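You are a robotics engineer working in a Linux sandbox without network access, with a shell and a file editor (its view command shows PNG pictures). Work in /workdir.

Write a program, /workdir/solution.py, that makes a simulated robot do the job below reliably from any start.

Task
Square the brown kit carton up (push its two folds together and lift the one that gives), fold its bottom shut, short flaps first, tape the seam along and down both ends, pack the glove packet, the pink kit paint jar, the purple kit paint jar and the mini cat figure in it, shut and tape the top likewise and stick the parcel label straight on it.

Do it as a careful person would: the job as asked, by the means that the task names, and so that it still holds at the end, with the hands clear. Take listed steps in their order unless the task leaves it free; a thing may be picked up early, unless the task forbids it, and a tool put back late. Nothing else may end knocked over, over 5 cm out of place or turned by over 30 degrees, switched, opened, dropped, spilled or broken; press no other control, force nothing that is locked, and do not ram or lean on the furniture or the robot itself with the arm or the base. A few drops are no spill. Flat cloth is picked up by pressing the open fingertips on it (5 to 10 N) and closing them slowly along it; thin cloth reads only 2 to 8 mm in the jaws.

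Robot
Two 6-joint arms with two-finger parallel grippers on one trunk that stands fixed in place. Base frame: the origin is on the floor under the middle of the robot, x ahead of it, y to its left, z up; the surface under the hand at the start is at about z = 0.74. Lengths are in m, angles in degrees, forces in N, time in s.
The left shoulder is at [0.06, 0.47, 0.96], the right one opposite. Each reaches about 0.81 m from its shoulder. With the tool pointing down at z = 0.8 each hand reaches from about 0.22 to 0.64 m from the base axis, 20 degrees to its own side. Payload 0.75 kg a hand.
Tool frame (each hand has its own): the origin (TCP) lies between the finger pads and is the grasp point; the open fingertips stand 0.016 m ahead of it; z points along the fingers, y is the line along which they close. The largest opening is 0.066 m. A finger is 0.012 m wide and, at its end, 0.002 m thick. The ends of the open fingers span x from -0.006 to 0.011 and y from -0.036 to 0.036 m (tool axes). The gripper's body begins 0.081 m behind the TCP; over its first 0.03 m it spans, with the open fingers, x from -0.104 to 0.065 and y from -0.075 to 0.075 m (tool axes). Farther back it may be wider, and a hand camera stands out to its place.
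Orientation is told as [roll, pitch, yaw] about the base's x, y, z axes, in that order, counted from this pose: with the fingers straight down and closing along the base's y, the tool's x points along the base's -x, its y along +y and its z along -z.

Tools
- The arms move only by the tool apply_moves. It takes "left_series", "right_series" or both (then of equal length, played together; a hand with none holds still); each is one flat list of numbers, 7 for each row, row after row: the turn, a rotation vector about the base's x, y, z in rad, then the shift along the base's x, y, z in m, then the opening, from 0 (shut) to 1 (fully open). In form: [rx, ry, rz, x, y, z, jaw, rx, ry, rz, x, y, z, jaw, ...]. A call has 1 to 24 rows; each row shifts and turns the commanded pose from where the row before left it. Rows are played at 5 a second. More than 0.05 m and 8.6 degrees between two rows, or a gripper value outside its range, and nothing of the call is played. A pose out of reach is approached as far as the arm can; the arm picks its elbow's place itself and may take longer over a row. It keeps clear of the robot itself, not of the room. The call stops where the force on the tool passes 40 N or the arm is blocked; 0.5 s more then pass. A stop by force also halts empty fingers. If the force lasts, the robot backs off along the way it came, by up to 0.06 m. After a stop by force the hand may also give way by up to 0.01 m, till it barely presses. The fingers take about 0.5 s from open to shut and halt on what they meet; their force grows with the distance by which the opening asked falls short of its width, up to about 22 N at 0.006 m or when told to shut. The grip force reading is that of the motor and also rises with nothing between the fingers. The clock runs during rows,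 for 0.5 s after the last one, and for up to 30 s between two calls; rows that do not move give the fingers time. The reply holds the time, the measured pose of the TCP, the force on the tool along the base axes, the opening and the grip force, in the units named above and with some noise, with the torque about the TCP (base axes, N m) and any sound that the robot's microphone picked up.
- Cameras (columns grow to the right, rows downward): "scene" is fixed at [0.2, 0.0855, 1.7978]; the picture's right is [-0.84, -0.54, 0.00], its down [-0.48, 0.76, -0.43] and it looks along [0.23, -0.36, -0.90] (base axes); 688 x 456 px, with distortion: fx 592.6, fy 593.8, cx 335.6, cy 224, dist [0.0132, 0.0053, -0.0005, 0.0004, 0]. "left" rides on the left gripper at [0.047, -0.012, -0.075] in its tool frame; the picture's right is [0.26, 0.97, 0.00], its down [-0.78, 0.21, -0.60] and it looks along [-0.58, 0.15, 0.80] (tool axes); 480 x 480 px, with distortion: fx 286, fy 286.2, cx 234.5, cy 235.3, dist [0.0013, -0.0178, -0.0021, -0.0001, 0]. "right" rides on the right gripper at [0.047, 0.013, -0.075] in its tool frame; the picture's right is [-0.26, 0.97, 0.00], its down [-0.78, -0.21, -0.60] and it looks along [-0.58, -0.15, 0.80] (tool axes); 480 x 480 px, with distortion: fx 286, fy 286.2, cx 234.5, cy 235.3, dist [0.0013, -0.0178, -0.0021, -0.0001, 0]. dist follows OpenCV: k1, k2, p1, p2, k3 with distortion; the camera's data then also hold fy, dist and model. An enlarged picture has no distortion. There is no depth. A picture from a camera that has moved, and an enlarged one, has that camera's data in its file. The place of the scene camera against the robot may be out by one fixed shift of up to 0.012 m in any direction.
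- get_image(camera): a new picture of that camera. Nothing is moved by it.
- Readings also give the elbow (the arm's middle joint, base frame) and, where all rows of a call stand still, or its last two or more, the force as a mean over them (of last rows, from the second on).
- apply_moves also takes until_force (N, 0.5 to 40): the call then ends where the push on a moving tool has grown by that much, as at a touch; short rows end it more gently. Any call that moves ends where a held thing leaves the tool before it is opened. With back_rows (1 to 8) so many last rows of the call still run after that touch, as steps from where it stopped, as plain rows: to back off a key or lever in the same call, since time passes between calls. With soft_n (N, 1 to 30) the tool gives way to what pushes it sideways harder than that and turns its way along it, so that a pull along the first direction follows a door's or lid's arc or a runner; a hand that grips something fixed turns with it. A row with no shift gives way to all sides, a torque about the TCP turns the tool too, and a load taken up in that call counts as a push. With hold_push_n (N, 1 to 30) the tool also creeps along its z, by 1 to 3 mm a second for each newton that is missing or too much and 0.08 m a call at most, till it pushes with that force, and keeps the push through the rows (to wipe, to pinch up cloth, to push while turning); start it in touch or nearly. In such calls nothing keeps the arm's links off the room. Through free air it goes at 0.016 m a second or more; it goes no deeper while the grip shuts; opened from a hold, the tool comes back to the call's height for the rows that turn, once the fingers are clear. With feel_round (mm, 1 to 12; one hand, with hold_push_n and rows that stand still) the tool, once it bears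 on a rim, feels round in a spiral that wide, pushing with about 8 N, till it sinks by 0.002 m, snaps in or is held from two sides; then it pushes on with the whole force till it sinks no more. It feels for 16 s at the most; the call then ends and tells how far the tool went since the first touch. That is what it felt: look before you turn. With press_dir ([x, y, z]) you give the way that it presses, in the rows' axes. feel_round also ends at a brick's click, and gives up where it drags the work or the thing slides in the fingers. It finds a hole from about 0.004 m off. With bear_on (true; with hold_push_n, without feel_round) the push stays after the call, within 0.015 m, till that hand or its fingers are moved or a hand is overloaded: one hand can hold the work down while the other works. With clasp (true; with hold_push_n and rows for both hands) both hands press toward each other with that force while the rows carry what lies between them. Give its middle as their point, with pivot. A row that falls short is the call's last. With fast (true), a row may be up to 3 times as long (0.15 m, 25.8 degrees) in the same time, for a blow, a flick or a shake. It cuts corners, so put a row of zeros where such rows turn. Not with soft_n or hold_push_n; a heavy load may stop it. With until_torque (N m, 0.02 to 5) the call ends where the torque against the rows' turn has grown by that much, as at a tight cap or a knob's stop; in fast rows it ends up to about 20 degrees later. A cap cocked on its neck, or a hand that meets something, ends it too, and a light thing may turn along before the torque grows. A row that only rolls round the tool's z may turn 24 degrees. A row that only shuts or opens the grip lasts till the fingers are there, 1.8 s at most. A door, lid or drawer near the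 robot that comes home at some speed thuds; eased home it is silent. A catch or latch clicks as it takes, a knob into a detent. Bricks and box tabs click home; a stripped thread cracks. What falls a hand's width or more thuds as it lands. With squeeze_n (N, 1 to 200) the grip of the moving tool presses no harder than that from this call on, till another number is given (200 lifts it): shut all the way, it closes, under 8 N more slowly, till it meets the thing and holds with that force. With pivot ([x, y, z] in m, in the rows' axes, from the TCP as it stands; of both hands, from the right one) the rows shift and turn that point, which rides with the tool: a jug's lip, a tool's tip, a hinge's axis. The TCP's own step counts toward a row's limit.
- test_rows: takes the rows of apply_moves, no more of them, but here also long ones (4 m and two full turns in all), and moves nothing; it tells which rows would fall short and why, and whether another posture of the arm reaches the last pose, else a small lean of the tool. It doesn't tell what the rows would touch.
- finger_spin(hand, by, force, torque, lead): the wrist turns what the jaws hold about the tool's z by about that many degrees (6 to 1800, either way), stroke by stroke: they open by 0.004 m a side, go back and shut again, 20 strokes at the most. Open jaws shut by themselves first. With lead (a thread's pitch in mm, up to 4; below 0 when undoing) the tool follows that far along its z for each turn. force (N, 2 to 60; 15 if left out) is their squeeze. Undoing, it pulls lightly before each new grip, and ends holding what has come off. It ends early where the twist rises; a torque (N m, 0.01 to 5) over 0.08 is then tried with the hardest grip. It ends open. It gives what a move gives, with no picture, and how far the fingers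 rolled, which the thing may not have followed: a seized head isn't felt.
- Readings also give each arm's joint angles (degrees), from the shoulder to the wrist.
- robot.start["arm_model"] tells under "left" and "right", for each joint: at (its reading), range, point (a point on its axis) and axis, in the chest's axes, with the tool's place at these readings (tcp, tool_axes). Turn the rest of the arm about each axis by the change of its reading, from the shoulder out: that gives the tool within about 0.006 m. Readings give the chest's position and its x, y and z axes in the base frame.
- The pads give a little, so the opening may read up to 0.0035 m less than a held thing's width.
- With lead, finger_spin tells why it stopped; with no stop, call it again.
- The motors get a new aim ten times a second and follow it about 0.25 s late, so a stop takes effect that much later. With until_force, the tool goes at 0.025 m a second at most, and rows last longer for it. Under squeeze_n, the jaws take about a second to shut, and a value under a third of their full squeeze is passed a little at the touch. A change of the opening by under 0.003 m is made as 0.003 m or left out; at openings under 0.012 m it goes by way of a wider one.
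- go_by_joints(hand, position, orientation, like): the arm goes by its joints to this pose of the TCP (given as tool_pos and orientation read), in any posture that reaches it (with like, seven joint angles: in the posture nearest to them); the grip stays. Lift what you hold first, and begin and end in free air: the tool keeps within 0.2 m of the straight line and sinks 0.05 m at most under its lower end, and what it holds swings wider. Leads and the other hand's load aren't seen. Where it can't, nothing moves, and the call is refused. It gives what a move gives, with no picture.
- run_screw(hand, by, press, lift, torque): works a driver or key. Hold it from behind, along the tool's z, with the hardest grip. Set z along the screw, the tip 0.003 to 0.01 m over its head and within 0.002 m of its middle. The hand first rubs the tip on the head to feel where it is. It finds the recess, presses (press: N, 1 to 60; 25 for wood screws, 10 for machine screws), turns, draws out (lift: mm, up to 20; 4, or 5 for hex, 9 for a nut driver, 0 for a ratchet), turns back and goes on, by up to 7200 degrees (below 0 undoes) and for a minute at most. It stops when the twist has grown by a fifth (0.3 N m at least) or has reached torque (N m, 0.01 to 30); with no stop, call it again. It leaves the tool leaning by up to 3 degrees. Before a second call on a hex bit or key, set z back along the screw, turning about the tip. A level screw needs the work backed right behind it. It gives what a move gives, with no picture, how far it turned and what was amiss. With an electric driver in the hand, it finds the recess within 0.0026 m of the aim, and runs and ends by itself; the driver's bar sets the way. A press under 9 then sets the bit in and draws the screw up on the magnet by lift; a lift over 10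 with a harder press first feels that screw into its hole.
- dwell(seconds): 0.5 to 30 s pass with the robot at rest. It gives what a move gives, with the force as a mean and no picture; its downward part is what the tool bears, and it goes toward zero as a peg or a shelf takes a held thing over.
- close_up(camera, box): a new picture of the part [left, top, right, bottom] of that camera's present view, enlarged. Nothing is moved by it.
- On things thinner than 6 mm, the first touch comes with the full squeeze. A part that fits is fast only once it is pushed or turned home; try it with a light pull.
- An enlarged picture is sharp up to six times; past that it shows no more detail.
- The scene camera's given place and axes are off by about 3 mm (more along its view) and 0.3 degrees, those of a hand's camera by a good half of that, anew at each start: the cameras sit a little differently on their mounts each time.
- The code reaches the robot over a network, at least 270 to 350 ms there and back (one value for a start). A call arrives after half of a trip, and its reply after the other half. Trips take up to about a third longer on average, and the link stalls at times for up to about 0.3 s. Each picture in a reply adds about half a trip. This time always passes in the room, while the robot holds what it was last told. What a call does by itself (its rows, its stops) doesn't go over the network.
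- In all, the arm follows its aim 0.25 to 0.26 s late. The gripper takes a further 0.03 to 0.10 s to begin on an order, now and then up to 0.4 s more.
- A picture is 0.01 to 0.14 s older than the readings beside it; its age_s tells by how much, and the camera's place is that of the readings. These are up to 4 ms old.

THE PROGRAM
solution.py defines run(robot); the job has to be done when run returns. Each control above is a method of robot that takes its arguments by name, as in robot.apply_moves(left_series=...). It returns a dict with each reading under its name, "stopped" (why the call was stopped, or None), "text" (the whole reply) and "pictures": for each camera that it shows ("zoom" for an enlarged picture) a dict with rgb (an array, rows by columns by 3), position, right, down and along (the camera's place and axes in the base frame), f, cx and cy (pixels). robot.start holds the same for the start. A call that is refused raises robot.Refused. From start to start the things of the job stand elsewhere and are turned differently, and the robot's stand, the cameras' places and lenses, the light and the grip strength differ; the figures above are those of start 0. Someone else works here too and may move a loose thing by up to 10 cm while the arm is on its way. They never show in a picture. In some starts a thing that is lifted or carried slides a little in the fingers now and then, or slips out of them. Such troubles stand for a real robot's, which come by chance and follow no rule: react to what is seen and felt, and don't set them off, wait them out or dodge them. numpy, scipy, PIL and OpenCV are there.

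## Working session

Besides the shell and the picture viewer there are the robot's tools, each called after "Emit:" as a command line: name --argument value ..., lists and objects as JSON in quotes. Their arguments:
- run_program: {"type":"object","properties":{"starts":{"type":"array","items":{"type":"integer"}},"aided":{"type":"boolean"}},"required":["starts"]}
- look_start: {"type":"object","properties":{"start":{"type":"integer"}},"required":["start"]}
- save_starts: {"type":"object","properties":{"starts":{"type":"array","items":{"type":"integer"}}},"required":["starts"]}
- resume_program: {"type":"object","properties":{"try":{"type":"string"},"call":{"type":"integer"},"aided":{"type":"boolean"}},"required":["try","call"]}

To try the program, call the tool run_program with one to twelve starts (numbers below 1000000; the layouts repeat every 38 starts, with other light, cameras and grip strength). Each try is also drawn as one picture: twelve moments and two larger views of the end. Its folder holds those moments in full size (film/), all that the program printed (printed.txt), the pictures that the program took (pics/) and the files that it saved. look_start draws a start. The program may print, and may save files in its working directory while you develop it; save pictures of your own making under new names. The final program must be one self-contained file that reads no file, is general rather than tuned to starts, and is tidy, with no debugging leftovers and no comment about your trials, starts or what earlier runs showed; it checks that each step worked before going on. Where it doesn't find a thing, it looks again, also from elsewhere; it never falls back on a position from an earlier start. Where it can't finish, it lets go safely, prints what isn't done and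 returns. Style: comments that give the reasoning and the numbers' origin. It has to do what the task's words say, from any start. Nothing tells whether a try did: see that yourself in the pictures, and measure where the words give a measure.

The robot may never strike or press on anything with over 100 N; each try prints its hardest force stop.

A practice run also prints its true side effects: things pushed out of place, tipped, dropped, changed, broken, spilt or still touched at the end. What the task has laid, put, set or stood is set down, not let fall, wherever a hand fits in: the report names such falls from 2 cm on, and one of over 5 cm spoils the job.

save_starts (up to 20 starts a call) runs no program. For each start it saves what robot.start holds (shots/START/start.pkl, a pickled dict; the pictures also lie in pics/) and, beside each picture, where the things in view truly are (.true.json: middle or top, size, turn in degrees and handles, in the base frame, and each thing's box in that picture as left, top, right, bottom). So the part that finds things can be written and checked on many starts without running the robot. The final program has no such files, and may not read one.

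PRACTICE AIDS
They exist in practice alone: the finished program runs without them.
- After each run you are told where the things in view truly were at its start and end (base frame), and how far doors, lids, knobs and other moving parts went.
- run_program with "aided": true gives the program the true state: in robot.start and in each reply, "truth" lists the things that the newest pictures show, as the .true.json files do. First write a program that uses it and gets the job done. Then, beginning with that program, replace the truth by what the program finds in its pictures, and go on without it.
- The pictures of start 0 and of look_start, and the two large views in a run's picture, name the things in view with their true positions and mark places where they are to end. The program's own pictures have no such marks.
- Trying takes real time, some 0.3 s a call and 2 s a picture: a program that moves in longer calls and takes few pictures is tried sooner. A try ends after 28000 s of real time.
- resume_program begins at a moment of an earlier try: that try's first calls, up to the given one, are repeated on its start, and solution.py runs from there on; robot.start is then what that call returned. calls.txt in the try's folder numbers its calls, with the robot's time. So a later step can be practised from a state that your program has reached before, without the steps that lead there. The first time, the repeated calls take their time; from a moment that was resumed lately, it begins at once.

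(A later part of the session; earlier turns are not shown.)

```bash
cd /workdir && wc -l src/*.py solution.py old/final_133.py && diff -r old/src_133 src | head -400
```

```text
   279 src/a_geom.py
   298 src/b_motion.py
   287 src/c_vision.py
    88 src/d_carton.py
   327 src/e_eyes.py
   151 src/f_sight.py
   239 src/g_fold.py
   186 src/h_pack.py
   321 src/i_tape.py
   251 src/j_open.py
   290 src/k_job.py
   187 src/x_dev.py
  2963 solution.py
  2706 old/final_133.py
  8573 total
diff -r old/src_133/e_eyes.py src/e_eyes.py
32,33c32,33
< # A gun that has fallen may stand on its roller, on its roll, or lie upside down: how it is then turned, and
< # the height of its frame. Points inside its handle, its roll and its loose tape show from any side.
---
> # A gun that has fallen may stand on its roller, on its roll or on both. Points inside its handle, its roll and
> # its loose tape show from any side then. Upside down, its grey plate covers the roll up to y = 0.016.
35d34
< GUN_RESTS = [(rot(Y, -6.4) @ rot(X, 90), 0.059), (rot(Y, -19) @ rot(X, -90), 0.05), (rot(X, 180), 0.027)]
39a39,43
> GUN_BACK = [(colour, 0.3, points[points[:, 1] > 0.02] * (1, 1, -1)) for colour, _, points in LOOKS[GUN][2][:2]] + LOOKS[GUN][2][2:] + [
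>     (colour, -0.3, rectangle(-0.06, 0.04, -0.03, 0.012, -0.028, 0.006)) for colour in ('red', 'orange')]
> # How it is turned in each of these rests, the height of its frame, and its pattern.
> GUN_RESTS = [(rot(Y, -6.4) @ rot(X, 90), 0.059, GUN_CORE), (rot(Y, -19) @ rot(X, -90), 0.05, GUN_CORE),
>              (rot(Y, 50) @ rot(X, -90), 0.053, GUN_CORE), (rot(X, 180), 0.027, GUN_BACK)]
199c203
<         matches, looks = [], [(np.eye(3), height, pattern)] + [(*rest, GUN_CORE) for rest in GUN_RESTS if name == GUN and any(fallen)]
---
>         matches, looks = [], [(np.eye(3), height, pattern)] + GUN_RESTS * (name == GUN and any(fallen))
diff -r old/src_133/i_tape.py src/i_tape.py
9d8
< GUN_HOLDS = [GUN_HOLD] + [turned(GUN_HOLD, Y, steeper) for steeper in (25, 45, 60)]
24a24,25
> GUN_WAIST = vec(-0.1, -0.0235, 0)  # from here on the handle is free of the plate on all four sides
> GUN_SPOT = standing(0.47, -0.56, TABLE + LOOKS[GUN][0], -5)  # within easy reach, and clear of the carton and the leaflet
31,36c32,36
<     def gun_grip(self, place, holds=GUN_HOLDS):
<         """The gun's pose once it is gripped there, and the first of these holds that is reached.
<         The wrist has its stop where the gun points straight away from the shoulder. Such a gun is
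<         gripped a few degrees askew, and the jaws turn it."""
<         def reached(grip):
<             track = [self.right.joints_for(shifted(grip[0] @ grip[1], rise * Z), 0.005) for rise in (0.08, -0.005)]
---
>     def gun_grip(self, place):
>         """The gun's pose once it is gripped there. The wrist has its stop where the gun points straight
>         away from the shoulder. Such a gun is gripped a few degrees askew, and the jaws turn it."""
>         def reached(place):
>             track = [self.right.joints_for(shifted(place @ GUN_HOLD, rise * Z), 0.005) for rise in (0.08, -0.005)]
40c40
<         return next(filter(reached, ((place, hold) for hold in holds for place in places)), (place, holds[0]))
---
>         return next(filter(reached, places), place)
42,53c42,65
<     def tip_gun(self):
<         """A gun that stands on edge is pushed at the top of its roll, till it tips onto its plate."""
<         place = self.places[GUN]
<         top, out = place[:3, 3] + 0.034 * Z, place[:3, 2]
<         outward = unit((top - SHOULDER['right']) * vec(1, 1, 0))
< 
<         def path(lean, turn):
<             return [fingers(top + off * out + rise * Z, outward * sin(lean) - Z * cos(lean), rot(Z, turn) @ out)
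<                     for off, rise in ((0.055, 0.08), (0.055, 0), (-0.035, 0), (-0.035, 0.06))]
< 
<         above, *push = path(*self.best('right', path, product((0, 15, 30), (0, 180, 90, 270)), self.around([GUN])))
<         self.travel('right', above, self.around(), 0)
---
>     def gun_below(self):
>         place = self.right.tcp @ inv(self.hold)
>         return standing(*place[:2, 3], GUN_SPOT[2, 3], heading(place[:3, 0]))
> 
>     def lay_gun(self, goal):
>         """A gun that stands on edge, leans on something or lies far out is taken by the upright sides of
>         its handle, with the fingers as steep as need be. From its edge the hand can roll it by 50 degrees
>         before it meets the table; that is twice what it takes for the gun to settle on its plate."""
>         def reached(place, steeper, roll, turns):
>             hold = turned(tool(GUN_WAIST - 0.005 * Z, rot(Y, steeper) @ (X - Z), -Y), X, up + roll, GUN_WAIST)
>             paths = ([shifted(T, 0.1 * Z), T] for turn in turns for T in [turned(place @ hold, Z, turn)])
>             return next((path for path in paths if self.rate('right', [path], self.around([GUN]), OPENING)[0] > 0.003), [])
> 
>         frame = self.places[GUN]
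>         up = max((0, 90, -90), key=lambda roll: (frame[:3, :3] @ rot(X, roll))[2, 2])
>         goal = goal @ pose(R=rot(X, -up * 40 / 90))
>         goal = shifted(goal, (TABLE - at(goal, GUN_POINTS)[:, 2].min()) * Z)
>         ways = (reached(frame, steeper, roll, (0, 8, -8)) + reached(goal, steeper, 0, (0, 15, -15, 30, 45))
>                 for roll in (0, 15, -15, 30, -30) for steeper in (0, 20, 45, 65))
>         way = next((way for way in ways if len(way) == 4), None)
>         if way is None:
>             raise Trouble('the tape gun is out of reach')
>         above, grip, over, put = way
>         self.travel('right', above, self.around(), OPENING)
55,56c67,79
<         self.move({'right': push}, speed=0.05)
<         self.places[GUN] = standing(*(top - 0.08 * out)[:2], TABLE + LOOKS[GUN][0], heading(place[:3, 0]))
---
>         if self.descend('right', grip):
>             self.grip('right', 0, rest=3, squeeze_n=200)
>         if 0.018 < self.right.width < 0.04 and self.move({'right': above}, speed=0.08):
>             self.hold = inv(self.places.pop(GUN)) @ grip
>             self.right.load = at(inv(self.hold), GUN_POINTS)
>             with suppress(Trouble):
>                 if self.travel('right', over, self.around()):
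>                     self.move({'right': shifted(put, 0.01 * Z)}, speed=0.06)
>             with suppress(Trouble):
>                 self.lower(['right'], 3, 0.15 * (self.right.width > 0.015))
>             self.right.load, self.places[GUN] = np.zeros((0, 3)), self.gun_below()
>         self.grip('right', OPENING, rest=2)
>         self.back_off('right', by=0.07, astride=True)
87,88c110,114
<         """Tries to take the gun where it is seen to lie. Gives its pose and the hold if that worked."""
<         self.travel('right', shifted(np.matmul(*self.gun_grip(self.places[GUN])), 0.07 * Z), self.around([GUN]), 0.05)
---
>         """Tries to take the gun where it is seen to lie. Gives its pose if that worked."""
>         above = shifted(self.gun_grip(self.places[GUN]) @ GUN_HOLD, 0.07 * Z)
>         if self.rate('right', [[above]], self.around([GUN]), 0.05)[0] < 0:
>             return None
>         self.travel('right', above, self.around([GUN]), 0.05)
92,93c118,119
<         place, hold = self.gun_grip(self.places[GUN])
<         T = place @ hold
---
>         place = self.gun_grip(self.places[GUN])
>         T = place @ GUN_HOLD
104,105c130,131
<                 self.hold, self.right.load = turned(hold, Y, -3), at(inv(hold), GUN_POINTS)
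<                 return place, hold
---
>                 self.hold, self.right.load = turned(GUN_HOLD, Y, -3), at(inv(GUN_HOLD), GUN_POINTS)
>                 return place
113,115c139,140
<         """A gun that has come to lie with its handle far out is only reached with steeper fingers.
<         It is then put back in its place first, and taken from there."""
<         home = self.places[GUN] if self.gun_home is None else self.gun_home
---
>         """A gun that doesn't lie on its plate, or can't be taken where it is, is first laid where it can."""
>         home, misses = self.places[GUN] if self.gun_home is None else self.gun_home, 0
119,125c144,150
<         for _ in range(8):
<             if self.places[GUN][2, 2] < -0.5:
<                 self.turn_gun_over(standing(0.47, -0.56, home[2, 3], -5))  # within easy reach, beside its place
<             elif toppled(self.places[GUN]):
<                 self.tip_gun()
<             place, hold = not toppled(self.places[GUN]) and self.lift_gun() or (None, None)
<             if hold is GUN_HOLD:
---
>         for _ in range(12):
>             if toppled(self.places[GUN]) or misses == 3:
>                 self.gun_home, misses = self.gun_grip(home), 0
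>                 (self.turn_gun_over if self.places[GUN][2, 2] < -0.5 else self.lay_gun)(GUN_SPOT)
>                 continue
>             place, misses = self.lift_gun(), misses + 1
>             if place is not None:
127c152
<                     self.gun_home = self.gun_grip(home, [hold])[0] if norm((place - home)[:2, 3]) < 0.03 else place
---
>                     self.gun_home = self.gun_grip(home) if norm((place - home)[:2, 3]) < 0.03 else place
129,131d153
<             if hold is not None:
<                 self.gun_home = self.gun_grip(home, [hold])[0]
<                 self.return_gun()
148,150c170
<             self.right.load = np.zeros((0, 3))
<             place = self.right.tcp @ inv(self.hold)
<             self.gun_lost = standing(*place[:2, 3], self.gun_home[2, 3], heading(place[:3, 0]))
---
>             self.right.load, self.gun_lost = np.zeros((0, 3)), self.gun_below()
166c186
<         self.gun_home = self.gun_grip(place, [GUN_HOLD])[0]
---
>         self.gun_home = self.gun_grip(place)
```

Emit:
run_program --starts '[270,277,0,5,9,14,21,28,33,36]' --aided true

```text
start 270: the program crashed; ended at 664 s after 334 calls; force stops 0; side effects: none; picture: runs/135_start270/film.png
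truly, at the start (base frame, m): glove packet middle [0.406, 0.068, 0.753], turned -18.0 degrees; brown kit carton inside top [0.427, -0.156, 0.818], turned -118.0 degrees; kit paint jar middle [0.506, 0.037, 0.765], turned -179.0 degrees; kit paint jar middle [0.345, 0.178, 0.765], turned 126.0 degrees; mini cat figure middle [0.316, 0.018, 0.778], turned 3.0 degrees; parcel label middle [0.479, 0.243, 0.815], turned -89.0 degrees; brown kit carton front bottom flap middle [0.388, -0.136, 0.742], turned to 0.0 degrees (shut 90.0, open 0.0); brown kit carton left bottom flap middle [0.408, -0.106, 0.748], turned to 0.0 degrees (shut 90.0, open 0.0); brown kit carton back bottom flap middle [0.319, -0.268, 0.751], turned to 0.0 degrees (shut 90.0, open 0.0); brown kit carton left wall middle [0.483, -0.146, 0.748], turned to 2.0 degrees (shut 90.0, open 0.0); brown kit carton back wall middle [0.397, -0.31, 0.751], turned to 178.0 degrees (shut 90.0, open 0.0); label feeder middle [0.505, 0.243, 0.777], turned -89.0 degrees; brown kit carton left top flap middle [0.558, -0.185, 0.748], turned to 0.0 degrees (shut 90.0, open 0.0); brown kit carton front top flap middle [0.545, -0.218, 0.742], turned to 0.0 degrees (shut 90.0, open 0.0); brown kit carton back top flap middle [0.476, -0.351, 0.751], turned to 0.0 degrees (shut 90.0, open 0.0)
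truly, at the end (base frame, m): glove packet middle [0.338, 0.406, 0.753], turned 0.0 degrees; brown kit carton inside top [0.427, -0.156, 0.818], turned -118.0 degrees; kit paint jar middle [0.449, 0.43, 0.765], turned 61.0 degrees; kit paint jar middle [0.345, 0.178, 0.765], turned 126.0 degrees; mini cat figure middle [0.332, 0.28, 0.778], turned 21.0 degrees; parcel label middle [0.479, 0.243, 0.815], turned -89.0 degrees; red tape gun middle [0.482, -0.625, 0.769], turned -9.0 degrees; brown kit carton right top flap middle [0.456, -0.38, 0.744], turned to -0.0 degrees (shut 90.0, open 0.0); brown kit carton back top flap middle [0.476, -0.351, 0.751], turned to 0.0 degrees (shut 90.0, open 0.0); brown kit carton right wall middle [0.381, -0.341, 0.744], turned to 2.0 degrees (shut 90.0, open 0.0); label feeder middle [0.505, 0.243, 0.777], turned -89.0 degrees; brown kit carton back wall middle [0.397, -0.31, 0.751], turned to 178.0 degrees (shut 90.0, open 0.0); brown kit carton back bottom flap middle [0.319, -0.268, 0.751], turned to 0.0 degrees (shut 90.0, open 0.0)
truly, parts that move: brown kit carton front bottom flap turns from 90 (shut) to 0 (open) degrees: 0 at the start, 0 to 0 on the way, 0 at the end; brown kit carton left bottom flap turns from 90 (shut) to 0 (open) degrees: 0 at the start, 0 to 0 on the way, 0 at the end; brown kit carton back bottom flap turns from 90 (shut) to 0 (open) degrees: 0 at the start, 0 to 0 on the way, 0 at the end; brown kit carton left wall turns from 90 (shut) to 0 (open) degrees: 2 at the start, 2 to 2 on the way, 2 at the end; brown kit carton back wall turns from 90 (shut) to 0 (open) degrees: 178 at the start, 178 to 178 on the way, 178 at the end; brown kit carton left top flap turns from 90 (shut) to 0 (open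) degrees: 0 at the start, 0 to 0 on the way, 0 at the end; brown kit carton front top flap turns from 90 (shut) to 0 (open) degrees: 0 at the start, 0 to 0 on the way, 0 at the end; brown kit carton back top flap turns from 90 (shut) to 0 (open) degrees: 0 at the start, 0 to 0 on the way, 0 at the end
Traceback (most recent call last):
  File "solution.py", line 2962, in run
    b.withdraw(); b.move_gun(b.gun_home); log(b.n,'BACK')
                  ~~~~~~~~~~^^^^^^^^^^^^
  File "solution.py", line 2041, in move_gun
    self.gun_home = self.gun_grip(place)
                    ~~~~~~~~~~~~~^^^^^^^
  File "solution.py", line 1894, in gun_grip
    places = [turned(place, Z, turn, at(place, GUN_HOLD[:3, 3])) for turn in sorted(range(-12, 13), key=abs)]
                                     ~~^^^^^^^^^^^^^^^^^^^^^^^^
  File "solution.py", line 80, in at
    return np.asarray(p, float) @ T[:3, :3].T + T[:3, 3]
                                  ~^^^^^^^^
TypeError: 'NoneType' object is not subscriptable

start 277: the program crashed; ended at 544 s after 267 calls; force stops 0; side effects: pk cat was dropped, not set down; mini cat figure was let fall 9 cm into its place; picture: runs/135_start277/film.png
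truly, at the start (base frame, m): brown kit carton middle [0.372, -0.192, 0.742], turned -88.0 degrees; glove packet middle [0.438, 0.097, 0.753], turned 149.0 degrees; brown kit carton inside top [0.327, -0.194, 0.818], turned -88.0 degrees; kit paint jar middle [0.41, -0.016, 0.765], turned 34.0 degrees; kit paint jar middle [0.459, 0.19, 0.765], turned 15.0 degrees; mini cat figure middle [0.279, 0.001, 0.778], turned 65.0 degrees; parcel label middle [0.567, 0.134, 0.815], turned -72.0 degrees; label feeder middle [0.592, 0.142, 0.777], turned -72.0 degrees; brown kit carton left bottom flap middle [0.286, -0.16, 0.748], turned to 0.0 degrees (shut 90.0, open 0.0); brown kit carton front bottom flap middle [0.283, -0.195, 0.742], turned to 0.0 degrees (shut 90.0, open 0.0); brown kit carton left wall middle [0.371, -0.157, 0.748], turned to 2.0 degrees (shut 90.0, open 0.0); brown kit carton left top flap middle [0.455, -0.155, 0.748], turned to 0.0 degrees (shut 90.0, open 0.0); brown kit carton back bottom flap middle [0.287, -0.345, 0.751], turned to 0.0 degrees (shut 90.0, open 0.0); brown kit carton back wall middle [0.376, -0.342, 0.751], turned to 178.0 degrees (shut 90.0, open 0.0); brown kit carton front top flap middle [0.46, -0.19, 0.742], turned to 0.0 degrees (shut 90.0, open 0.0); brown kit carton back top flap middle [0.465, -0.34, 0.751], turned to 0.0 degrees (shut 90.0, open 0.0)
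truly, at the end (base frame, m): brown kit carton middle [0.372, -0.192, 0.742], turned -88.0 degrees; glove packet middle [0.344, 0.354, 0.753], turned 150.0 degrees; brown kit carton inside top [0.327, -0.194, 0.818], turned -88.0 degrees; kit paint jar middle [0.522, 0.379, 0.765], turned -79.0 degrees; kit paint jar middle [0.461, 0.19, 0.765], turned 13.0 degrees; mini cat figure middle [0.419, 0.195, 0.753], turned -10.0 degrees; parcel label middle [0.567, 0.134, 0.815], turned -72.0 degrees; red tape gun middle [0.504, -0.572, 0.769], turned 25.0 degrees; brown kit carton right wall middle [0.377, -0.378, 0.744], turned to 2.0 degrees (shut 90.0, open 0.0); brown kit carton right top flap middle [0.462, -0.375, 0.744], turned to -0.0 degrees (shut 90.0, open 0.0); brown kit carton right bottom flap middle [0.292, -0.38, 0.744], turned to -0.0 degrees (shut 90.0, open 0.0); brown kit carton back wall middle [0.376, -0.342, 0.751], turned to 178.0 degrees (shut 90.0, open 0.0); brown kit carton back top flap middle [0.465, -0.34, 0.751], turned to 0.0 degrees (shut 90.0, open 0.0); brown kit carton back bottom flap middle [0.287, -0.345, 0.751], turned to 0.0 degrees (shut 90.0, open 0.0); label feeder middle [0.592, 0.142, 0.777], turned -72.0 degrees
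truly, parts that move: brown kit carton left bottom flap turns from 90 (shut) to 0 (open) degrees: 0 at the start, 0 to 0 on the way, 0 at the end; brown kit carton front bottom flap turns from 90 (shut) to 0 (open) degrees: 0 at the start, 0 to 0 on the way, 0 at the end; brown kit carton left wall turns from 90 (shut) to 0 (open) degrees: 2 at the start, 2 to 2 on the way, 2 at the end; brown kit carton left top flap turns from 90 (shut) to 0 (open) degrees: 0 at the start, 0 to 0 on the way, 0 at the end; brown kit carton back bottom flap turns from 90 (shut) to 0 (open) degrees: 0 at the start, 0 to 0 on the way, 0 at the end; brown kit carton back wall turns from 90 (shut) to 0 (open) degrees: 178 at the start, 178 to 178 on the way, 178 at the end; brown kit carton front top flap turns from 90 (shut) to 0 (open) degrees: 0 at the start, 0 to 0 on the way, 0 at the end; brown kit carton back top flap turns from 90 (shut) to 0 (open) degrees: 0 at the start, 0 to 0 on the way, 0 at the end
Traceback (most recent call last):
  File "solution.py", line 2962, in run
    b.withdraw(); b.move_gun(b.gun_home); log(b.n,'BACK')
                  ~~~~~~~~~~^^^^^^^^^^^^
  File "solution.py", line 2041, in move_gun
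    self.gun_home = self.gun_grip(place)
                    ~~~~~~~~~~~~~^^^^^^^
  File "solution.py", line 1894, in gun_grip
    places = [turned(place, Z, turn, at(place, GUN_HOLD[:3, 3])) for turn in sorted(range(-12, 13), key=abs)]
                                     ~~^^^^^^^^^^^^^^^^^^^^^^^^
  File "solution.py", line 80, in at
    return np.asarray(p, float) @ T[:3, :3].T + T[:3, 3]
                                  ~^^^^^^^^
TypeError: 'NoneType' object is not subscriptable

start 0: the program crashed; ended at 1087 s after 561 calls; force stops 0; side effects: none; picture: runs/135_start0/film.png
truly, at the start (base frame, m): brown kit carton middle [0.394, -0.225, 0.742], turned -93.0 degrees; glove packet middle [0.366, 0.15, 0.753], turned -45.0 degrees; brown kit carton inside top [0.349, -0.222, 0.818], turned -93.0 degrees; kit paint jar middle [0.597, -0.104, 0.765], turned -164.0 degrees; kit paint jar middle [0.449, 0.024, 0.765], turned -121.0 degrees; mini cat figure middle [0.365, -0.004, 0.778], turned 121.0 degrees; parcel label middle [0.599, 0.048, 0.815], turned -102.0 degrees; brown kit carton left bottom flap middle [0.311, -0.185, 0.748], turned to 0.0 degrees (shut 90.0, open 0.0); brown kit carton left wall middle [0.396, -0.19, 0.748], turned to 2.0 degrees (shut 90.0, open 0.0); label feeder middle [0.624, 0.043, 0.777], turned -102.0 degrees; brown kit carton front bottom flap middle [0.305, -0.22, 0.742], turned to 0.0 degrees (shut 90.0, open 0.0); brown kit carton left top flap middle [0.481, -0.194, 0.748], turned to 0.0 degrees (shut 90.0, open 0.0); brown kit carton back bottom flap middle [0.297, -0.369, 0.751], turned to 0.0 degrees (shut 90.0, open 0.0); brown kit carton back wall middle [0.386, -0.374, 0.751], turned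 to 178.0 degrees (shut 90.0, open 0.0); brown kit carton front top flap middle [0.483, -0.23, 0.742], turned to 0.0 degrees (shut 90.0, open 0.0); brown kit carton back top flap middle [0.474, -0.379, 0.751], turned to 0.0 degrees (shut 90.0, open 0.0)
truly, at the end (base frame, m): brown kit carton middle [0.394, -0.225, 0.742], turned -93.0 degrees; glove packet middle [0.295, 0.304, 0.753], turned -31.0 degrees; brown kit carton inside top [0.349, -0.222, 0.818], turned -93.0 degrees; kit paint jar middle [0.561, 0.323, 0.765], turned -52.0 degrees; kit paint jar middle [0.404, 0.33, 0.765], turned 38.0 degrees; mini cat figure middle [0.449, 0.152, 0.778], turned 148.0 degrees; parcel label middle [0.599, 0.048, 0.815], turned -102.0 degrees; red tape gun middle [0.394, -0.593, 0.769], turned -24.0 degrees; brown kit carton right wall middle [0.384, -0.41, 0.744], turned to 2.0 degrees (shut 90.0, open 0.0); brown kit carton right bottom flap middle [0.299, -0.405, 0.744], turned to -0.0 degrees (shut 90.0, open 0.0); brown kit carton right top flap middle [0.468, -0.414, 0.744], turned to -0.1 degrees (shut 90.0, open 0.0); brown kit carton back wall middle [0.386, -0.374, 0.751], turned to 178.0 degrees (shut 90.0, open 0.0); brown kit carton back bottom flap middle [0.297, -0.369, 0.751], turned to 0.0 degrees (shut 90.0, open 0.0); brown kit carton back top flap middle [0.474, -0.379, 0.751], turned to 0.5 degrees (shut 90.0, open 0.0)
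truly, parts that move: brown kit carton left bottom flap turns from 90 (shut) to 0 (open) degrees: 0 at the start, 0 to 0 on the way, 0 at the end; brown kit carton left wall turns from 90 (shut) to 0 (open) degrees: 2 at the start, 2 to 2 on the way, 2 at the end; brown kit carton front bottom flap turns from 90 (shut) to 0 (open) degrees: 0 at the start, 0 to 0 on the way, 0 at the end; brown kit carton left top flap turns from 90 (shut) to 0 (open) degrees: 0 at the start, 0 to 0.4 on the way, 0.4 at the end; brown kit carton back bottom flap turns from 90 (shut) to 0 (open) degrees: 0 at the start, 0 to 0 on the way, 0 at the end; brown kit carton back wall turns from 90 (shut) to 0 (open) degrees: 178 at the start, 178 to 178 on the way, 178 at the end; brown kit carton front top flap turns from 90 (shut) to 0 (open) degrees: 0 at the start, 0 to 0 on the way, 0 at the end; brown kit carton back top flap turns from 90 (shut) to 0 (open) degrees: 0 at the start, 0 to 0.5 on the way, 0.5 at the end
Traceback (most recent call last):
  File "solution.py", line 2962, in run
    b.withdraw(); b.move_gun(b.gun_home); log(b.n,'BACK')
                  ~~~~~~~~~~^^^^^^^^^^^^
  File "solution.py", line 2041, in move_gun
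    self.gun_home = self.gun_grip(place)
                    ~~~~~~~~~~~~~^^^^^^^
  File "solution.py", line 1894, in gun_grip
    places = [turned(place, Z, turn, at(place, GUN_HOLD[:3, 3])) for turn in sorted(range(-12, 13), key=abs)]
                                     ~~^^^^^^^^^^^^^^^^^^^^^^^^
  File "solution.py", line 80, in at
    return np.asarray(p, float) @ T[:3, :3].T + T[:3, 3]
                                  ~^^^^^^^^
TypeError: 'NoneType' object is not subscriptable

start 5: the program crashed; ended at 469 s after 269 calls; force stops 1, the hardest at 60 N; side effects: none; picture: runs/135_start5/film.png
truly, at the start (base frame, m): brown kit carton middle [0.424, -0.156, 0.742], turned -90.0 degrees; glove packet middle [0.295, 0.053, 0.753], turned 60.0 degrees; brown kit carton inside top [0.379, -0.155, 0.818], turned -90.0 degrees; kit paint jar middle [0.433, 0.094, 0.765], turned -130.0 degrees; kit paint jar middle [0.581, -0.019, 0.765], turned 121.0 degrees; mini cat figure middle [0.489, 0.275, 0.778], turned 71.0 degrees; parcel label middle [0.6, 0.133, 0.815], turned -95.0 degrees; brown kit carton back bottom flap middle [0.335, -0.305, 0.751], turned to 0.0 degrees (shut 90.0, open 0.0); brown kit carton front bottom flap middle [0.335, -0.155, 0.742], turned to 0.0 degrees (shut 90.0, open 0.0); brown kit carton back wall middle [0.424, -0.305, 0.751], turned to 178.0 degrees (shut 90.0, open 0.0); brown kit carton left bottom flap middle [0.339, -0.12, 0.748], turned to 0.0 degrees (shut 90.0, open 0.0); brown kit carton left wall middle [0.424, -0.12, 0.748], turned to 2.0 degrees (shut 90.0, open 0.0); brown kit carton back top flap middle [0.512, -0.306, 0.751], turned to 0.0 degrees (shut 90.0, open 0.0); brown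 kit carton front top flap middle [0.513, -0.156, 0.742], turned to 0.0 degrees (shut 90.0, open 0.0); brown kit carton left top flap middle [0.509, -0.121, 0.748], turned to 0.0 degrees (shut 90.0, open 0.0)
truly, at the end (base frame, m): brown kit carton middle [0.424, -0.156, 0.742], turned -90.0 degrees; glove packet middle [0.442, 0.403, 0.753], turned -180.0 degrees; brown kit carton inside top [0.379, -0.155, 0.818], turned -90.0 degrees; kit paint jar middle [0.329, 0.427, 0.765], turned -99.0 degrees; kit paint jar middle [0.569, 0.422, 0.765], turned 92.0 degrees; mini cat figure middle [0.347, 0.297, 0.778], turned -27.0 degrees; parcel label middle [0.6, 0.133, 0.815], turned -95.0 degrees; red tape gun middle [0.498, -0.592, 0.769], turned 23.0 degrees; brown kit carton right wall middle [0.424, -0.341, 0.744], turned to 2.0 degrees (shut 90.0, open 0.0); brown kit carton right top flap middle [0.508, -0.341, 0.744], turned to -0.0 degrees (shut 90.0, open 0.0); brown kit carton back wall middle [0.424, -0.305, 0.751], turned to 178.0 degrees (shut 90.0, open 0.0); brown kit carton back bottom flap middle [0.335, -0.305, 0.751], turned to 0.0 degrees (shut 90.0, open 0.0); brown kit carton back top flap middle [0.512, -0.306, 0.751], turned to 0.0 degrees (shut 90.0, open 0.0); label feeder middle [0.626, 0.131, 0.777], turned -95.0 degrees
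truly, parts that move: brown kit carton back bottom flap turns from 90 (shut) to 0 (open) degrees: 0 at the start, 0 to 0 on the way, 0 at the end; brown kit carton front bottom flap turns from 90 (shut) to 0 (open) degrees: 0 at the start, 0 to 0 on the way, 0 at the end; brown kit carton back wall turns from 90 (shut) to 0 (open) degrees: 178 at the start, 178 to 178 on the way, 178 at the end; brown kit carton left bottom flap turns from 90 (shut) to 0 (open) degrees: 0 at the start, 0 to 0 on the way, 0 at the end; brown kit carton left wall turns from 90 (shut) to 0 (open) degrees: 2 at the start, 2 to 2 on the way, 2 at the end; brown kit carton back top flap turns from 90 (shut) to 0 (open) degrees: 0 at the start, 0 to 0 on the way, 0 at the end; brown kit carton front top flap turns from 90 (shut) to 0 (open) degrees: 0 at the start, 0 to 0 on the way, 0 at the end; brown kit carton left top flap turns from 90 (shut) to 0 (open) degrees: 0 at the start, 0 to 0 on the way, 0 at the end
Traceback (most recent call last):
  File "solution.py", line 2962, in run
    b.withdraw(); b.move_gun(b.gun_home); log(b.n,'BACK')
                  ~~~~~~~~~~^^^^^^^^^^^^
  File "solution.py", line 2041, in move_gun
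    self.gun_home = self.gun_grip(place)
                    ~~~~~~~~~~~~~^^^^^^^
  File "solution.py", line 1894, in gun_grip
    places = [turned(place, Z, turn, at(place, GUN_HOLD[:3, 3])) for turn in sorted(range(-12, 13), key=abs)]
                                     ~~^^^^^^^^^^^^^^^^^^^^^^^^
  File "solution.py", line 80, in at
    return np.asarray(p, float) @ T[:3, :3].T + T[:3, 3]
                                  ~^^^^^^^^
TypeError: 'NoneType' object is not subscriptable

start 9: the program crashed; ended at 598 s after 316 calls; force stops 1, the hardest at 43 N; side effects: none; picture: runs/135_start9/film.png
truly, at the start (base frame, m): brown kit carton middle [0.443, -0.163, 0.742], turned -105.0 degrees; glove packet middle [0.293, 0.053, 0.753], turned -111.0 degrees; brown kit carton inside top [0.4, -0.151, 0.818], turned -105.0 degrees; kit paint jar middle [0.363, 0.148, 0.765], turned 179.0 degrees; kit paint jar middle [0.454, 0.163, 0.765], turned -75.0 degrees; mini cat figure middle [0.407, 0.045, 0.778], turned 51.0 degrees; parcel label middle [0.558, 0.132, 0.815], turned -62.0 degrees; brown kit carton front bottom flap middle [0.357, -0.14, 0.742], turned to 0.0 degrees (shut 90.0, open 0.0); brown kit carton left bottom flap middle [0.37, -0.107, 0.748], turned to 0.0 degrees (shut 90.0, open 0.0); brown kit carton left wall middle [0.452, -0.129, 0.748], turned to 2.0 degrees (shut 90.0, open 0.0); brown kit carton back bottom flap middle [0.318, -0.285, 0.751], turned to 0.0 degrees (shut 90.0, open 0.0); brown kit carton back wall middle [0.404, -0.308, 0.751], turned to 178.0 degrees (shut 90.0, open 0.0); brown kit carton left top flap middle [0.534, -0.151, 0.748], turned to 0.0 degrees (shut 90.0, open 0.0); brown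 kit carton front top flap middle [0.528, -0.186, 0.742], turned to 0.0 degrees (shut 90.0, open 0.0); brown kit carton back top flap middle [0.49, -0.331, 0.751], turned to 0.0 degrees (shut 90.0, open 0.0); label feeder middle [0.581, 0.144, 0.777], turned -62.0 degrees
truly, at the end (base frame, m): glove packet middle [0.519, 0.407, 0.753], turned 1.0 degrees; brown kit carton inside top [0.4, -0.151, 0.818], turned -105.0 degrees; kit paint jar middle [0.408, 0.432, 0.765], turned -142.0 degrees; kit paint jar middle [0.322, 0.431, 0.765], turned -56.0 degrees; mini cat figure middle [0.33, 0.201, 0.778], turned -53.0 degrees; parcel label middle [0.558, 0.132, 0.815], turned -62.0 degrees; red tape gun middle [0.514, -0.523, 0.769], turned 35.0 degrees; brown kit carton right top flap middle [0.477, -0.364, 0.744], turned to -0.0 degrees (shut 90.0, open 0.0); brown kit carton right wall middle [0.395, -0.342, 0.744], turned to 2.0 degrees (shut 90.0, open 0.0); brown kit carton back top flap middle [0.49, -0.331, 0.751], turned to 0.0 degrees (shut 90.0, open 0.0); brown kit carton back wall middle [0.404, -0.308, 0.751], turned to 178.0 degrees (shut 90.0, open 0.0); brown kit carton back bottom flap middle [0.318, -0.285, 0.751], turned to 0.0 degrees (shut 90.0, open 0.0); label feeder middle [0.581, 0.144, 0.777], turned -62.0 degrees; brown kit carton front top flap middle [0.528, -0.186, 0.742], turned to 0.0 degrees (shut 90.0, open 0.0)
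truly, parts that move: brown kit carton front bottom flap turns from 90 (shut) to 0 (open) degrees: 0 at the start, 0 to 0 on the way, 0 at the end; brown kit carton left bottom flap turns from 90 (shut) to 0 (open) degrees: 0 at the start, 0 to 0 on the way, 0 at the end; brown kit carton left wall turns from 90 (shut) to 0 (open) degrees: 2 at the start, 2 to 2 on the way, 2 at the end; brown kit carton back bottom flap turns from 90 (shut) to 0 (open) degrees: 0 at the start, 0 to 0 on the way, 0 at the end; brown kit carton back wall turns from 90 (shut) to 0 (open) degrees: 178 at the start, 178 to 178 on the way, 178 at the end; brown kit carton left top flap turns from 90 (shut) to 0 (open) degrees: 0 at the start, 0 to 0 on the way, 0 at the end; brown kit carton front top flap turns from 90 (shut) to 0 (open) degrees: 0 at the start, 0 to 0 on the way, 0 at the end; brown kit carton back top flap turns from 90 (shut) to 0 (open) degrees: 0 at the start, 0 to 0 on the way, 0 at the end
Traceback (most recent call last):
  File "solution.py", line 2962, in run
    b.withdraw(); b.move_gun(b.gun_home); log(b.n,'BACK')
                  ~~~~~~~~~~^^^^^^^^^^^^
  File "solution.py", line 2041, in move_gun
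    self.gun_home = self.gun_grip(place)
                    ~~~~~~~~~~~~~^^^^^^^
  File "solution.py", line 1894, in gun_grip
    places = [turned(place, Z, turn, at(place, GUN_HOLD[:3, 3])) for turn in sorted(range(-12, 13), key=abs)]
                                     ~~^^^^^^^^^^^^^^^^^^^^^^^^
  File "solution.py", line 80, in at
    return np.asarray(p, float) @ T[:3, :3].T + T[:3, 3]
                                  ~^^^^^^^^
TypeError: 'NoneType' object is not subscriptable

start 14: the program crashed; ended at 778 s after 390 calls; force stops 0; side effects: none; picture: runs/135_start14/film.png
truly, at the start (base frame, m): brown kit carton middle [0.474, -0.205, 0.742], turned -90.0 degrees; glove packet middle [0.331, -0.039, 0.753], turned 128.0 degrees; brown kit carton inside top [0.429, -0.205, 0.818], turned -90.0 degrees; kit paint jar middle [0.524, -0.02, 0.765], turned -102.0 degrees; kit paint jar middle [0.45, 0.169, 0.765], turned 29.0 degrees; mini cat figure middle [0.309, 0.1, 0.778], turned 25.0 degrees; parcel label middle [0.594, 0.095, 0.815], turned -90.0 degrees; brown kit carton left bottom flap middle [0.389, -0.17, 0.748], turned to 0.0 degrees (shut 90.0, open 0.0); brown kit carton front bottom flap middle [0.385, -0.205, 0.742], turned to 0.0 degrees (shut 90.0, open 0.0); label feeder middle [0.62, 0.095, 0.777], turned -90.0 degrees; brown kit carton left wall middle [0.474, -0.17, 0.748], turned to 2.0 degrees (shut 90.0, open 0.0); brown kit carton back bottom flap middle [0.385, -0.355, 0.751], turned to 0.0 degrees (shut 90.0, open 0.0); brown kit carton right bottom flap middle [0.389, -0.39, 0.744], turned to -0.0 degrees (shut 90.0, open 0.0); brown kit carton left top flap middle [0.559, -0.17, 0.748], turned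 to 0.0 degrees (shut 90.0, open 0.0); brown kit carton back wall middle [0.474, -0.355, 0.751], turned to 178.0 degrees (shut 90.0, open 0.0); brown kit carton front top flap middle [0.563, -0.205, 0.742], turned to 0.0 degrees (shut 90.0, open 0.0)
truly, at the end (base frame, m): glove packet middle [0.602, 0.332, 0.753], turned -120.0 degrees; brown kit carton inside top [0.429, -0.205, 0.819], turned -90.0 degrees; kit paint jar middle [0.502, 0.376, 0.765], turned 178.0 degrees; kit paint jar middle [0.45, 0.169, 0.765], turned 29.0 degrees; mini cat figure middle [0.341, 0.303, 0.778], turned 76.0 degrees; parcel label middle [0.594, 0.095, 0.815], turned -90.0 degrees; red tape gun middle [0.485, -0.631, 0.769], turned 12.0 degrees; brown kit carton right bottom flap middle [0.389, -0.39, 0.744], turned to 0.0 degrees (shut 90.0, open 0.0); brown kit carton right wall middle [0.474, -0.39, 0.744], turned to 2.0 degrees (shut 90.0, open 0.0); brown kit carton right top flap middle [0.559, -0.39, 0.744], turned to 0.2 degrees (shut 90.0, open 0.0); brown kit carton back bottom flap middle [0.385, -0.355, 0.751], turned to 0.0 degrees (shut 90.0, open 0.0); brown kit carton back wall middle [0.474, -0.355, 0.751], turned to 178.0 degrees (shut 90.0, open 0.0); brown kit carton back top flap middle [0.563, -0.355, 0.751], turned to 0.2 degrees (shut 90.0, open 0.0)
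truly, parts that move: brown kit carton left bottom flap turns from 90 (shut) to 0 (open) degrees: 0 at the start, 0 to 0 on the way, 0 at the end; brown kit carton front bottom flap turns from 90 (shut) to 0 (open) degrees: 0 at the start, 0 to 0 on the way, -0 at the end; brown kit carton left wall turns from 90 (shut) to 0 (open) degrees: 2 at the start, 2 to 2 on the way, 2 at the end; brown kit carton back bottom flap turns from 90 (shut) to 0 (open) degrees: 0 at the start, 0 to 0 on the way, 0 at the end; brown kit carton right bottom flap turns from 90 (shut) to 0 (open) degrees: -0 at the start, -0 to -0 on the way, 0 at the end; brown kit carton left top flap turns from 90 (shut) to 0 (open) degrees: 0 at the start, 0 to 0 on the way, -0 at the end; brown kit carton back wall turns from 90 (shut) to 0 (open) degrees: 178 at the start, 178 to 178 on the way, 178 at the end; brown kit carton front top flap turns from 90 (shut) to 0 (open) degrees: 0 at the start, 0 to 0.1 on the way, 0.1 at the end
Traceback (most recent call last):
  File "solution.py", line 2962, in run
    b.withdraw(); b.move_gun(b.gun_home); log(b.n,'BACK')
                  ~~~~~~~~~~^^^^^^^^^^^^
  File "solution.py", line 2041, in move_gun
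    self.gun_home = self.gun_grip(place)
                    ~~~~~~~~~~~~~^^^^^^^
  File "solution.py", line 1894, in gun_grip
    places = [turned(place, Z, turn, at(place, GUN_HOLD[:3, 3])) for turn in sorted(range(-12, 13), key=abs)]
                                     ~~^^^^^^^^^^^^^^^^^^^^^^^^
  File "solution.py", line 80, in at
    return np.asarray(p, float) @ T[:3, :3].T + T[:3, 3]
                                  ~^^^^^^^^
TypeError: 'NoneType' object is not subscriptable

start 21: the program crashed; ended at 1005 s after 496 calls; force stops 0; side effects: none; picture: runs/135_start21/film.png
truly, at the start (base frame, m): brown kit carton middle [0.473, -0.185, 0.742], turned -61.0 degrees; glove packet middle [0.365, 0.209, 0.753], turned -141.0 degrees; brown kit carton inside top [0.434, -0.207, 0.818], turned -61.0 degrees; kit paint jar middle [0.451, 0.105, 0.765], turned -33.0 degrees; kit paint jar middle [0.519, 0.218, 0.765], turned -166.0 degrees; mini cat figure middle [0.413, 0.35, 0.778], turned 113.0 degrees; parcel label middle [0.589, 0.099, 0.815], turned -79.0 degrees; brown kit carton left bottom flap middle [0.382, -0.195, 0.748], turned to 0.0 degrees (shut 90.0, open 0.0); brown kit carton front bottom flap middle [0.396, -0.228, 0.742], turned to 0.0 degrees (shut 90.0, open 0.0); brown kit carton left wall middle [0.456, -0.154, 0.748], turned to 2.0 degrees (shut 90.0, open 0.0); brown kit carton left top flap middle [0.531, -0.113, 0.748], turned to 0.0 degrees (shut 90.0, open 0.0); brown kit carton front top flap middle [0.551, -0.142, 0.742], turned to 0.0 degrees (shut 90.0, open 0.0)
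truly, at the end (base frame, m): brown kit carton middle [0.473, -0.185, 0.742], turned -61.0 degrees; glove packet middle [0.365, 0.209, 0.753], turned -141.0 degrees; brown kit carton inside top [0.434, -0.206, 0.819], turned -61.0 degrees; kit paint jar middle [0.326, 0.429, 0.765], turned -13.0 degrees; kit paint jar middle [0.519, 0.218, 0.765], turned -166.0 degrees; mini cat figure middle [0.447, 0.357, 0.778], turned -110.0 degrees; parcel label middle [0.589, 0.099, 0.815], turned -79.0 degrees; red tape gun middle [0.446, -0.575, 0.769], turned 22.0 degrees; brown kit carton right bottom flap middle [0.488, -0.388, 0.744], turned to -0.0 degrees (shut 90.0, open 0.0); brown kit carton back bottom flap middle [0.468, -0.359, 0.751], turned to 0.4 degrees (shut 90.0, open 0.0); brown kit carton right wall middle [0.562, -0.347, 0.744], turned to 2.0 degrees (shut 90.0, open 0.0); brown kit carton back wall middle [0.545, -0.316, 0.751], turned to 178.0 degrees (shut 90.0, open 0.0); brown kit carton front bottom flap middle [0.395, -0.227, 0.742], turned to 0.0 degrees (shut 90.0, open 0.0); brown kit carton back top flap middle [0.623, -0.273, 0.751], turned to 0.0 degrees (shut 90.0, open 0.0); brown kit carton left bottom flap middle [0.382, -0.195, 0.748], turned to 0.0 degrees (shut 90.0, open 0.0)
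truly, parts that move: brown kit carton left bottom flap turns from 90 (shut) to 0 (open) degrees: 0 at the start, 0 to 0 on the way, 0 at the end; brown kit carton front bottom flap turns from 90 (shut) to 0 (open) degrees: 0 at the start, 0 to 0 on the way, 0 at the end; brown kit carton left wall turns from 90 (shut) to 0 (open) degrees: 2 at the start, 2 to 2 on the way, 2 at the end; brown kit carton left top flap turns from 90 (shut) to 0 (open) degrees: 0 at the start, 0 to 0 on the way, 0 at the end; brown kit carton front top flap turns from 90 (shut) to 0 (open) degrees: 0 at the start, 0 to 0 on the way, 0 at the end; brown kit carton back bottom flap turns from 90 (shut) to 0 (open) degrees: 0 at the start, 0 to 0.4 on the way, 0.4 at the end; brown kit carton back wall turns from 90 (shut) to 0 (open) degrees: 178 at the start, 178 to 178 on the way, 178 at the end; brown kit carton back top flap turns from 90 (shut) to 0 (open) degrees: 0 at the start, 0 to 0 on the way, 0 at the end
Traceback (most recent call last):
  File "solution.py", line 2962, in run
    b.withdraw(); b.move_gun(b.gun_home); log(b.n,'BACK')
                  ~~~~~~~~~~^^^^^^^^^^^^
  File "solution.py", line 2041, in move_gun
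    self.gun_home = self.gun_grip(place)
                    ~~~~~~~~~~~~~^^^^^^^
  File "solution.py", line 1894, in gun_grip
    places = [turned(place, Z, turn, at(place, GUN_HOLD[:3, 3])) for turn in sorted(range(-12, 13), key=abs)]
                                     ~~^^^^^^^^^^^^^^^^^^^^^^^^
  File "solution.py", line 80, in at
    return np.asarray(p, float) @ T[:3, :3].T + T[:3, 3]
                                  ~^^^^^^^^
TypeError: 'NoneType' object is not subscriptable

start 28: the program crashed; ended at 811 s after 404 calls; force stops 0; side effects: none; picture: runs/135_start28/film.png
truly, at the start (base frame, m): brown kit carton middle [0.383, -0.104, 0.742], turned -55.0 degrees; glove packet middle [0.408, 0.203, 0.753], turned 128.0 degrees; brown kit carton inside top [0.346, -0.129, 0.818], turned -55.0 degrees; kit paint jar middle [0.544, 0.03, 0.765], turned -162.0 degrees; kit paint jar middle [0.431, 0.341, 0.765], turned -88.0 degrees; mini cat figure middle [0.505, 0.353, 0.778], turned -16.0 degrees; parcel label middle [0.512, 0.186, 0.815], turned -96.0 degrees; brown kit carton left wall middle [0.363, -0.075, 0.748], turned to 2.0 degrees (shut 90.0, open 0.0); brown kit carton left bottom flap middle [0.293, -0.123, 0.748], turned to 0.0 degrees (shut 90.0, open 0.0); brown kit carton front bottom flap middle [0.309, -0.155, 0.742], turned to 0.0 degrees (shut 90.0, open 0.0); brown kit carton left top flap middle [0.433, -0.027, 0.748], turned to 0.0 degrees (shut 90.0, open 0.0); brown kit carton front top flap middle [0.456, -0.054, 0.742], turned to 0.0 degrees (shut 90.0, open 0.0); brown kit carton back wall middle [0.468, -0.228, 0.751], turned to 178.0 degrees (shut 90.0, open 0.0); brown kit carton back bottom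 flap middle [0.395, -0.278, 0.751], turned to 0.0 degrees (shut 90.0, open 0.0); brown kit carton back top flap middle [0.541, -0.177, 0.751], turned to 0.0 degrees (shut 90.0, open 0.0); label feeder middle [0.538, 0.183, 0.777], turned -96.0 degrees
truly, at the end (base frame, m): glove packet middle [0.408, 0.203, 0.753], turned 128.0 degrees; brown kit carton inside top [0.346, -0.129, 0.818], turned -55.0 degrees; kit paint jar middle [0.431, 0.341, 0.765], turned -88.0 degrees; mini cat figure middle [0.345, 0.352, 0.778], turned -117.0 degrees; parcel label middle [0.512, 0.186, 0.815], turned -96.0 degrees; red tape gun middle [0.443, -0.439, 0.769], turned 10.0 degrees; brown kit carton back bottom flap middle [0.394, -0.278, 0.751], turned to 0.3 degrees (shut 90.0, open 0.0); brown kit carton right wall middle [0.488, -0.257, 0.744], turned to 2.0 degrees (shut 90.0, open 0.0); brown kit carton back wall middle [0.468, -0.227, 0.751], turned to 178.0 degrees (shut 90.0, open 0.0); brown kit carton right top flap middle [0.557, -0.208, 0.744], turned to 0.0 degrees (shut 90.0, open 0.0); brown kit carton front bottom flap middle [0.309, -0.154, 0.742], turned to 0.0 degrees (shut 90.0, open 0.0); brown kit carton back top flap middle [0.541, -0.177, 0.751], turned to 0.0 degrees (shut 90.0, open 0.0); label feeder middle [0.538, 0.183, 0.777], turned -96.0 degrees; brown kit carton left bottom flap middle [0.293, -0.123, 0.748], turned to -0.0 degrees (shut 90.0, open 0.0); brown kit carton left wall middle [0.363, -0.075, 0.748], turned to 2.0 degrees (shut 90.0, open 0.0); brown kit carton left top flap middle [0.433, -0.027, 0.748], turned to 0.0 degrees (shut 90.0, open 0.0)
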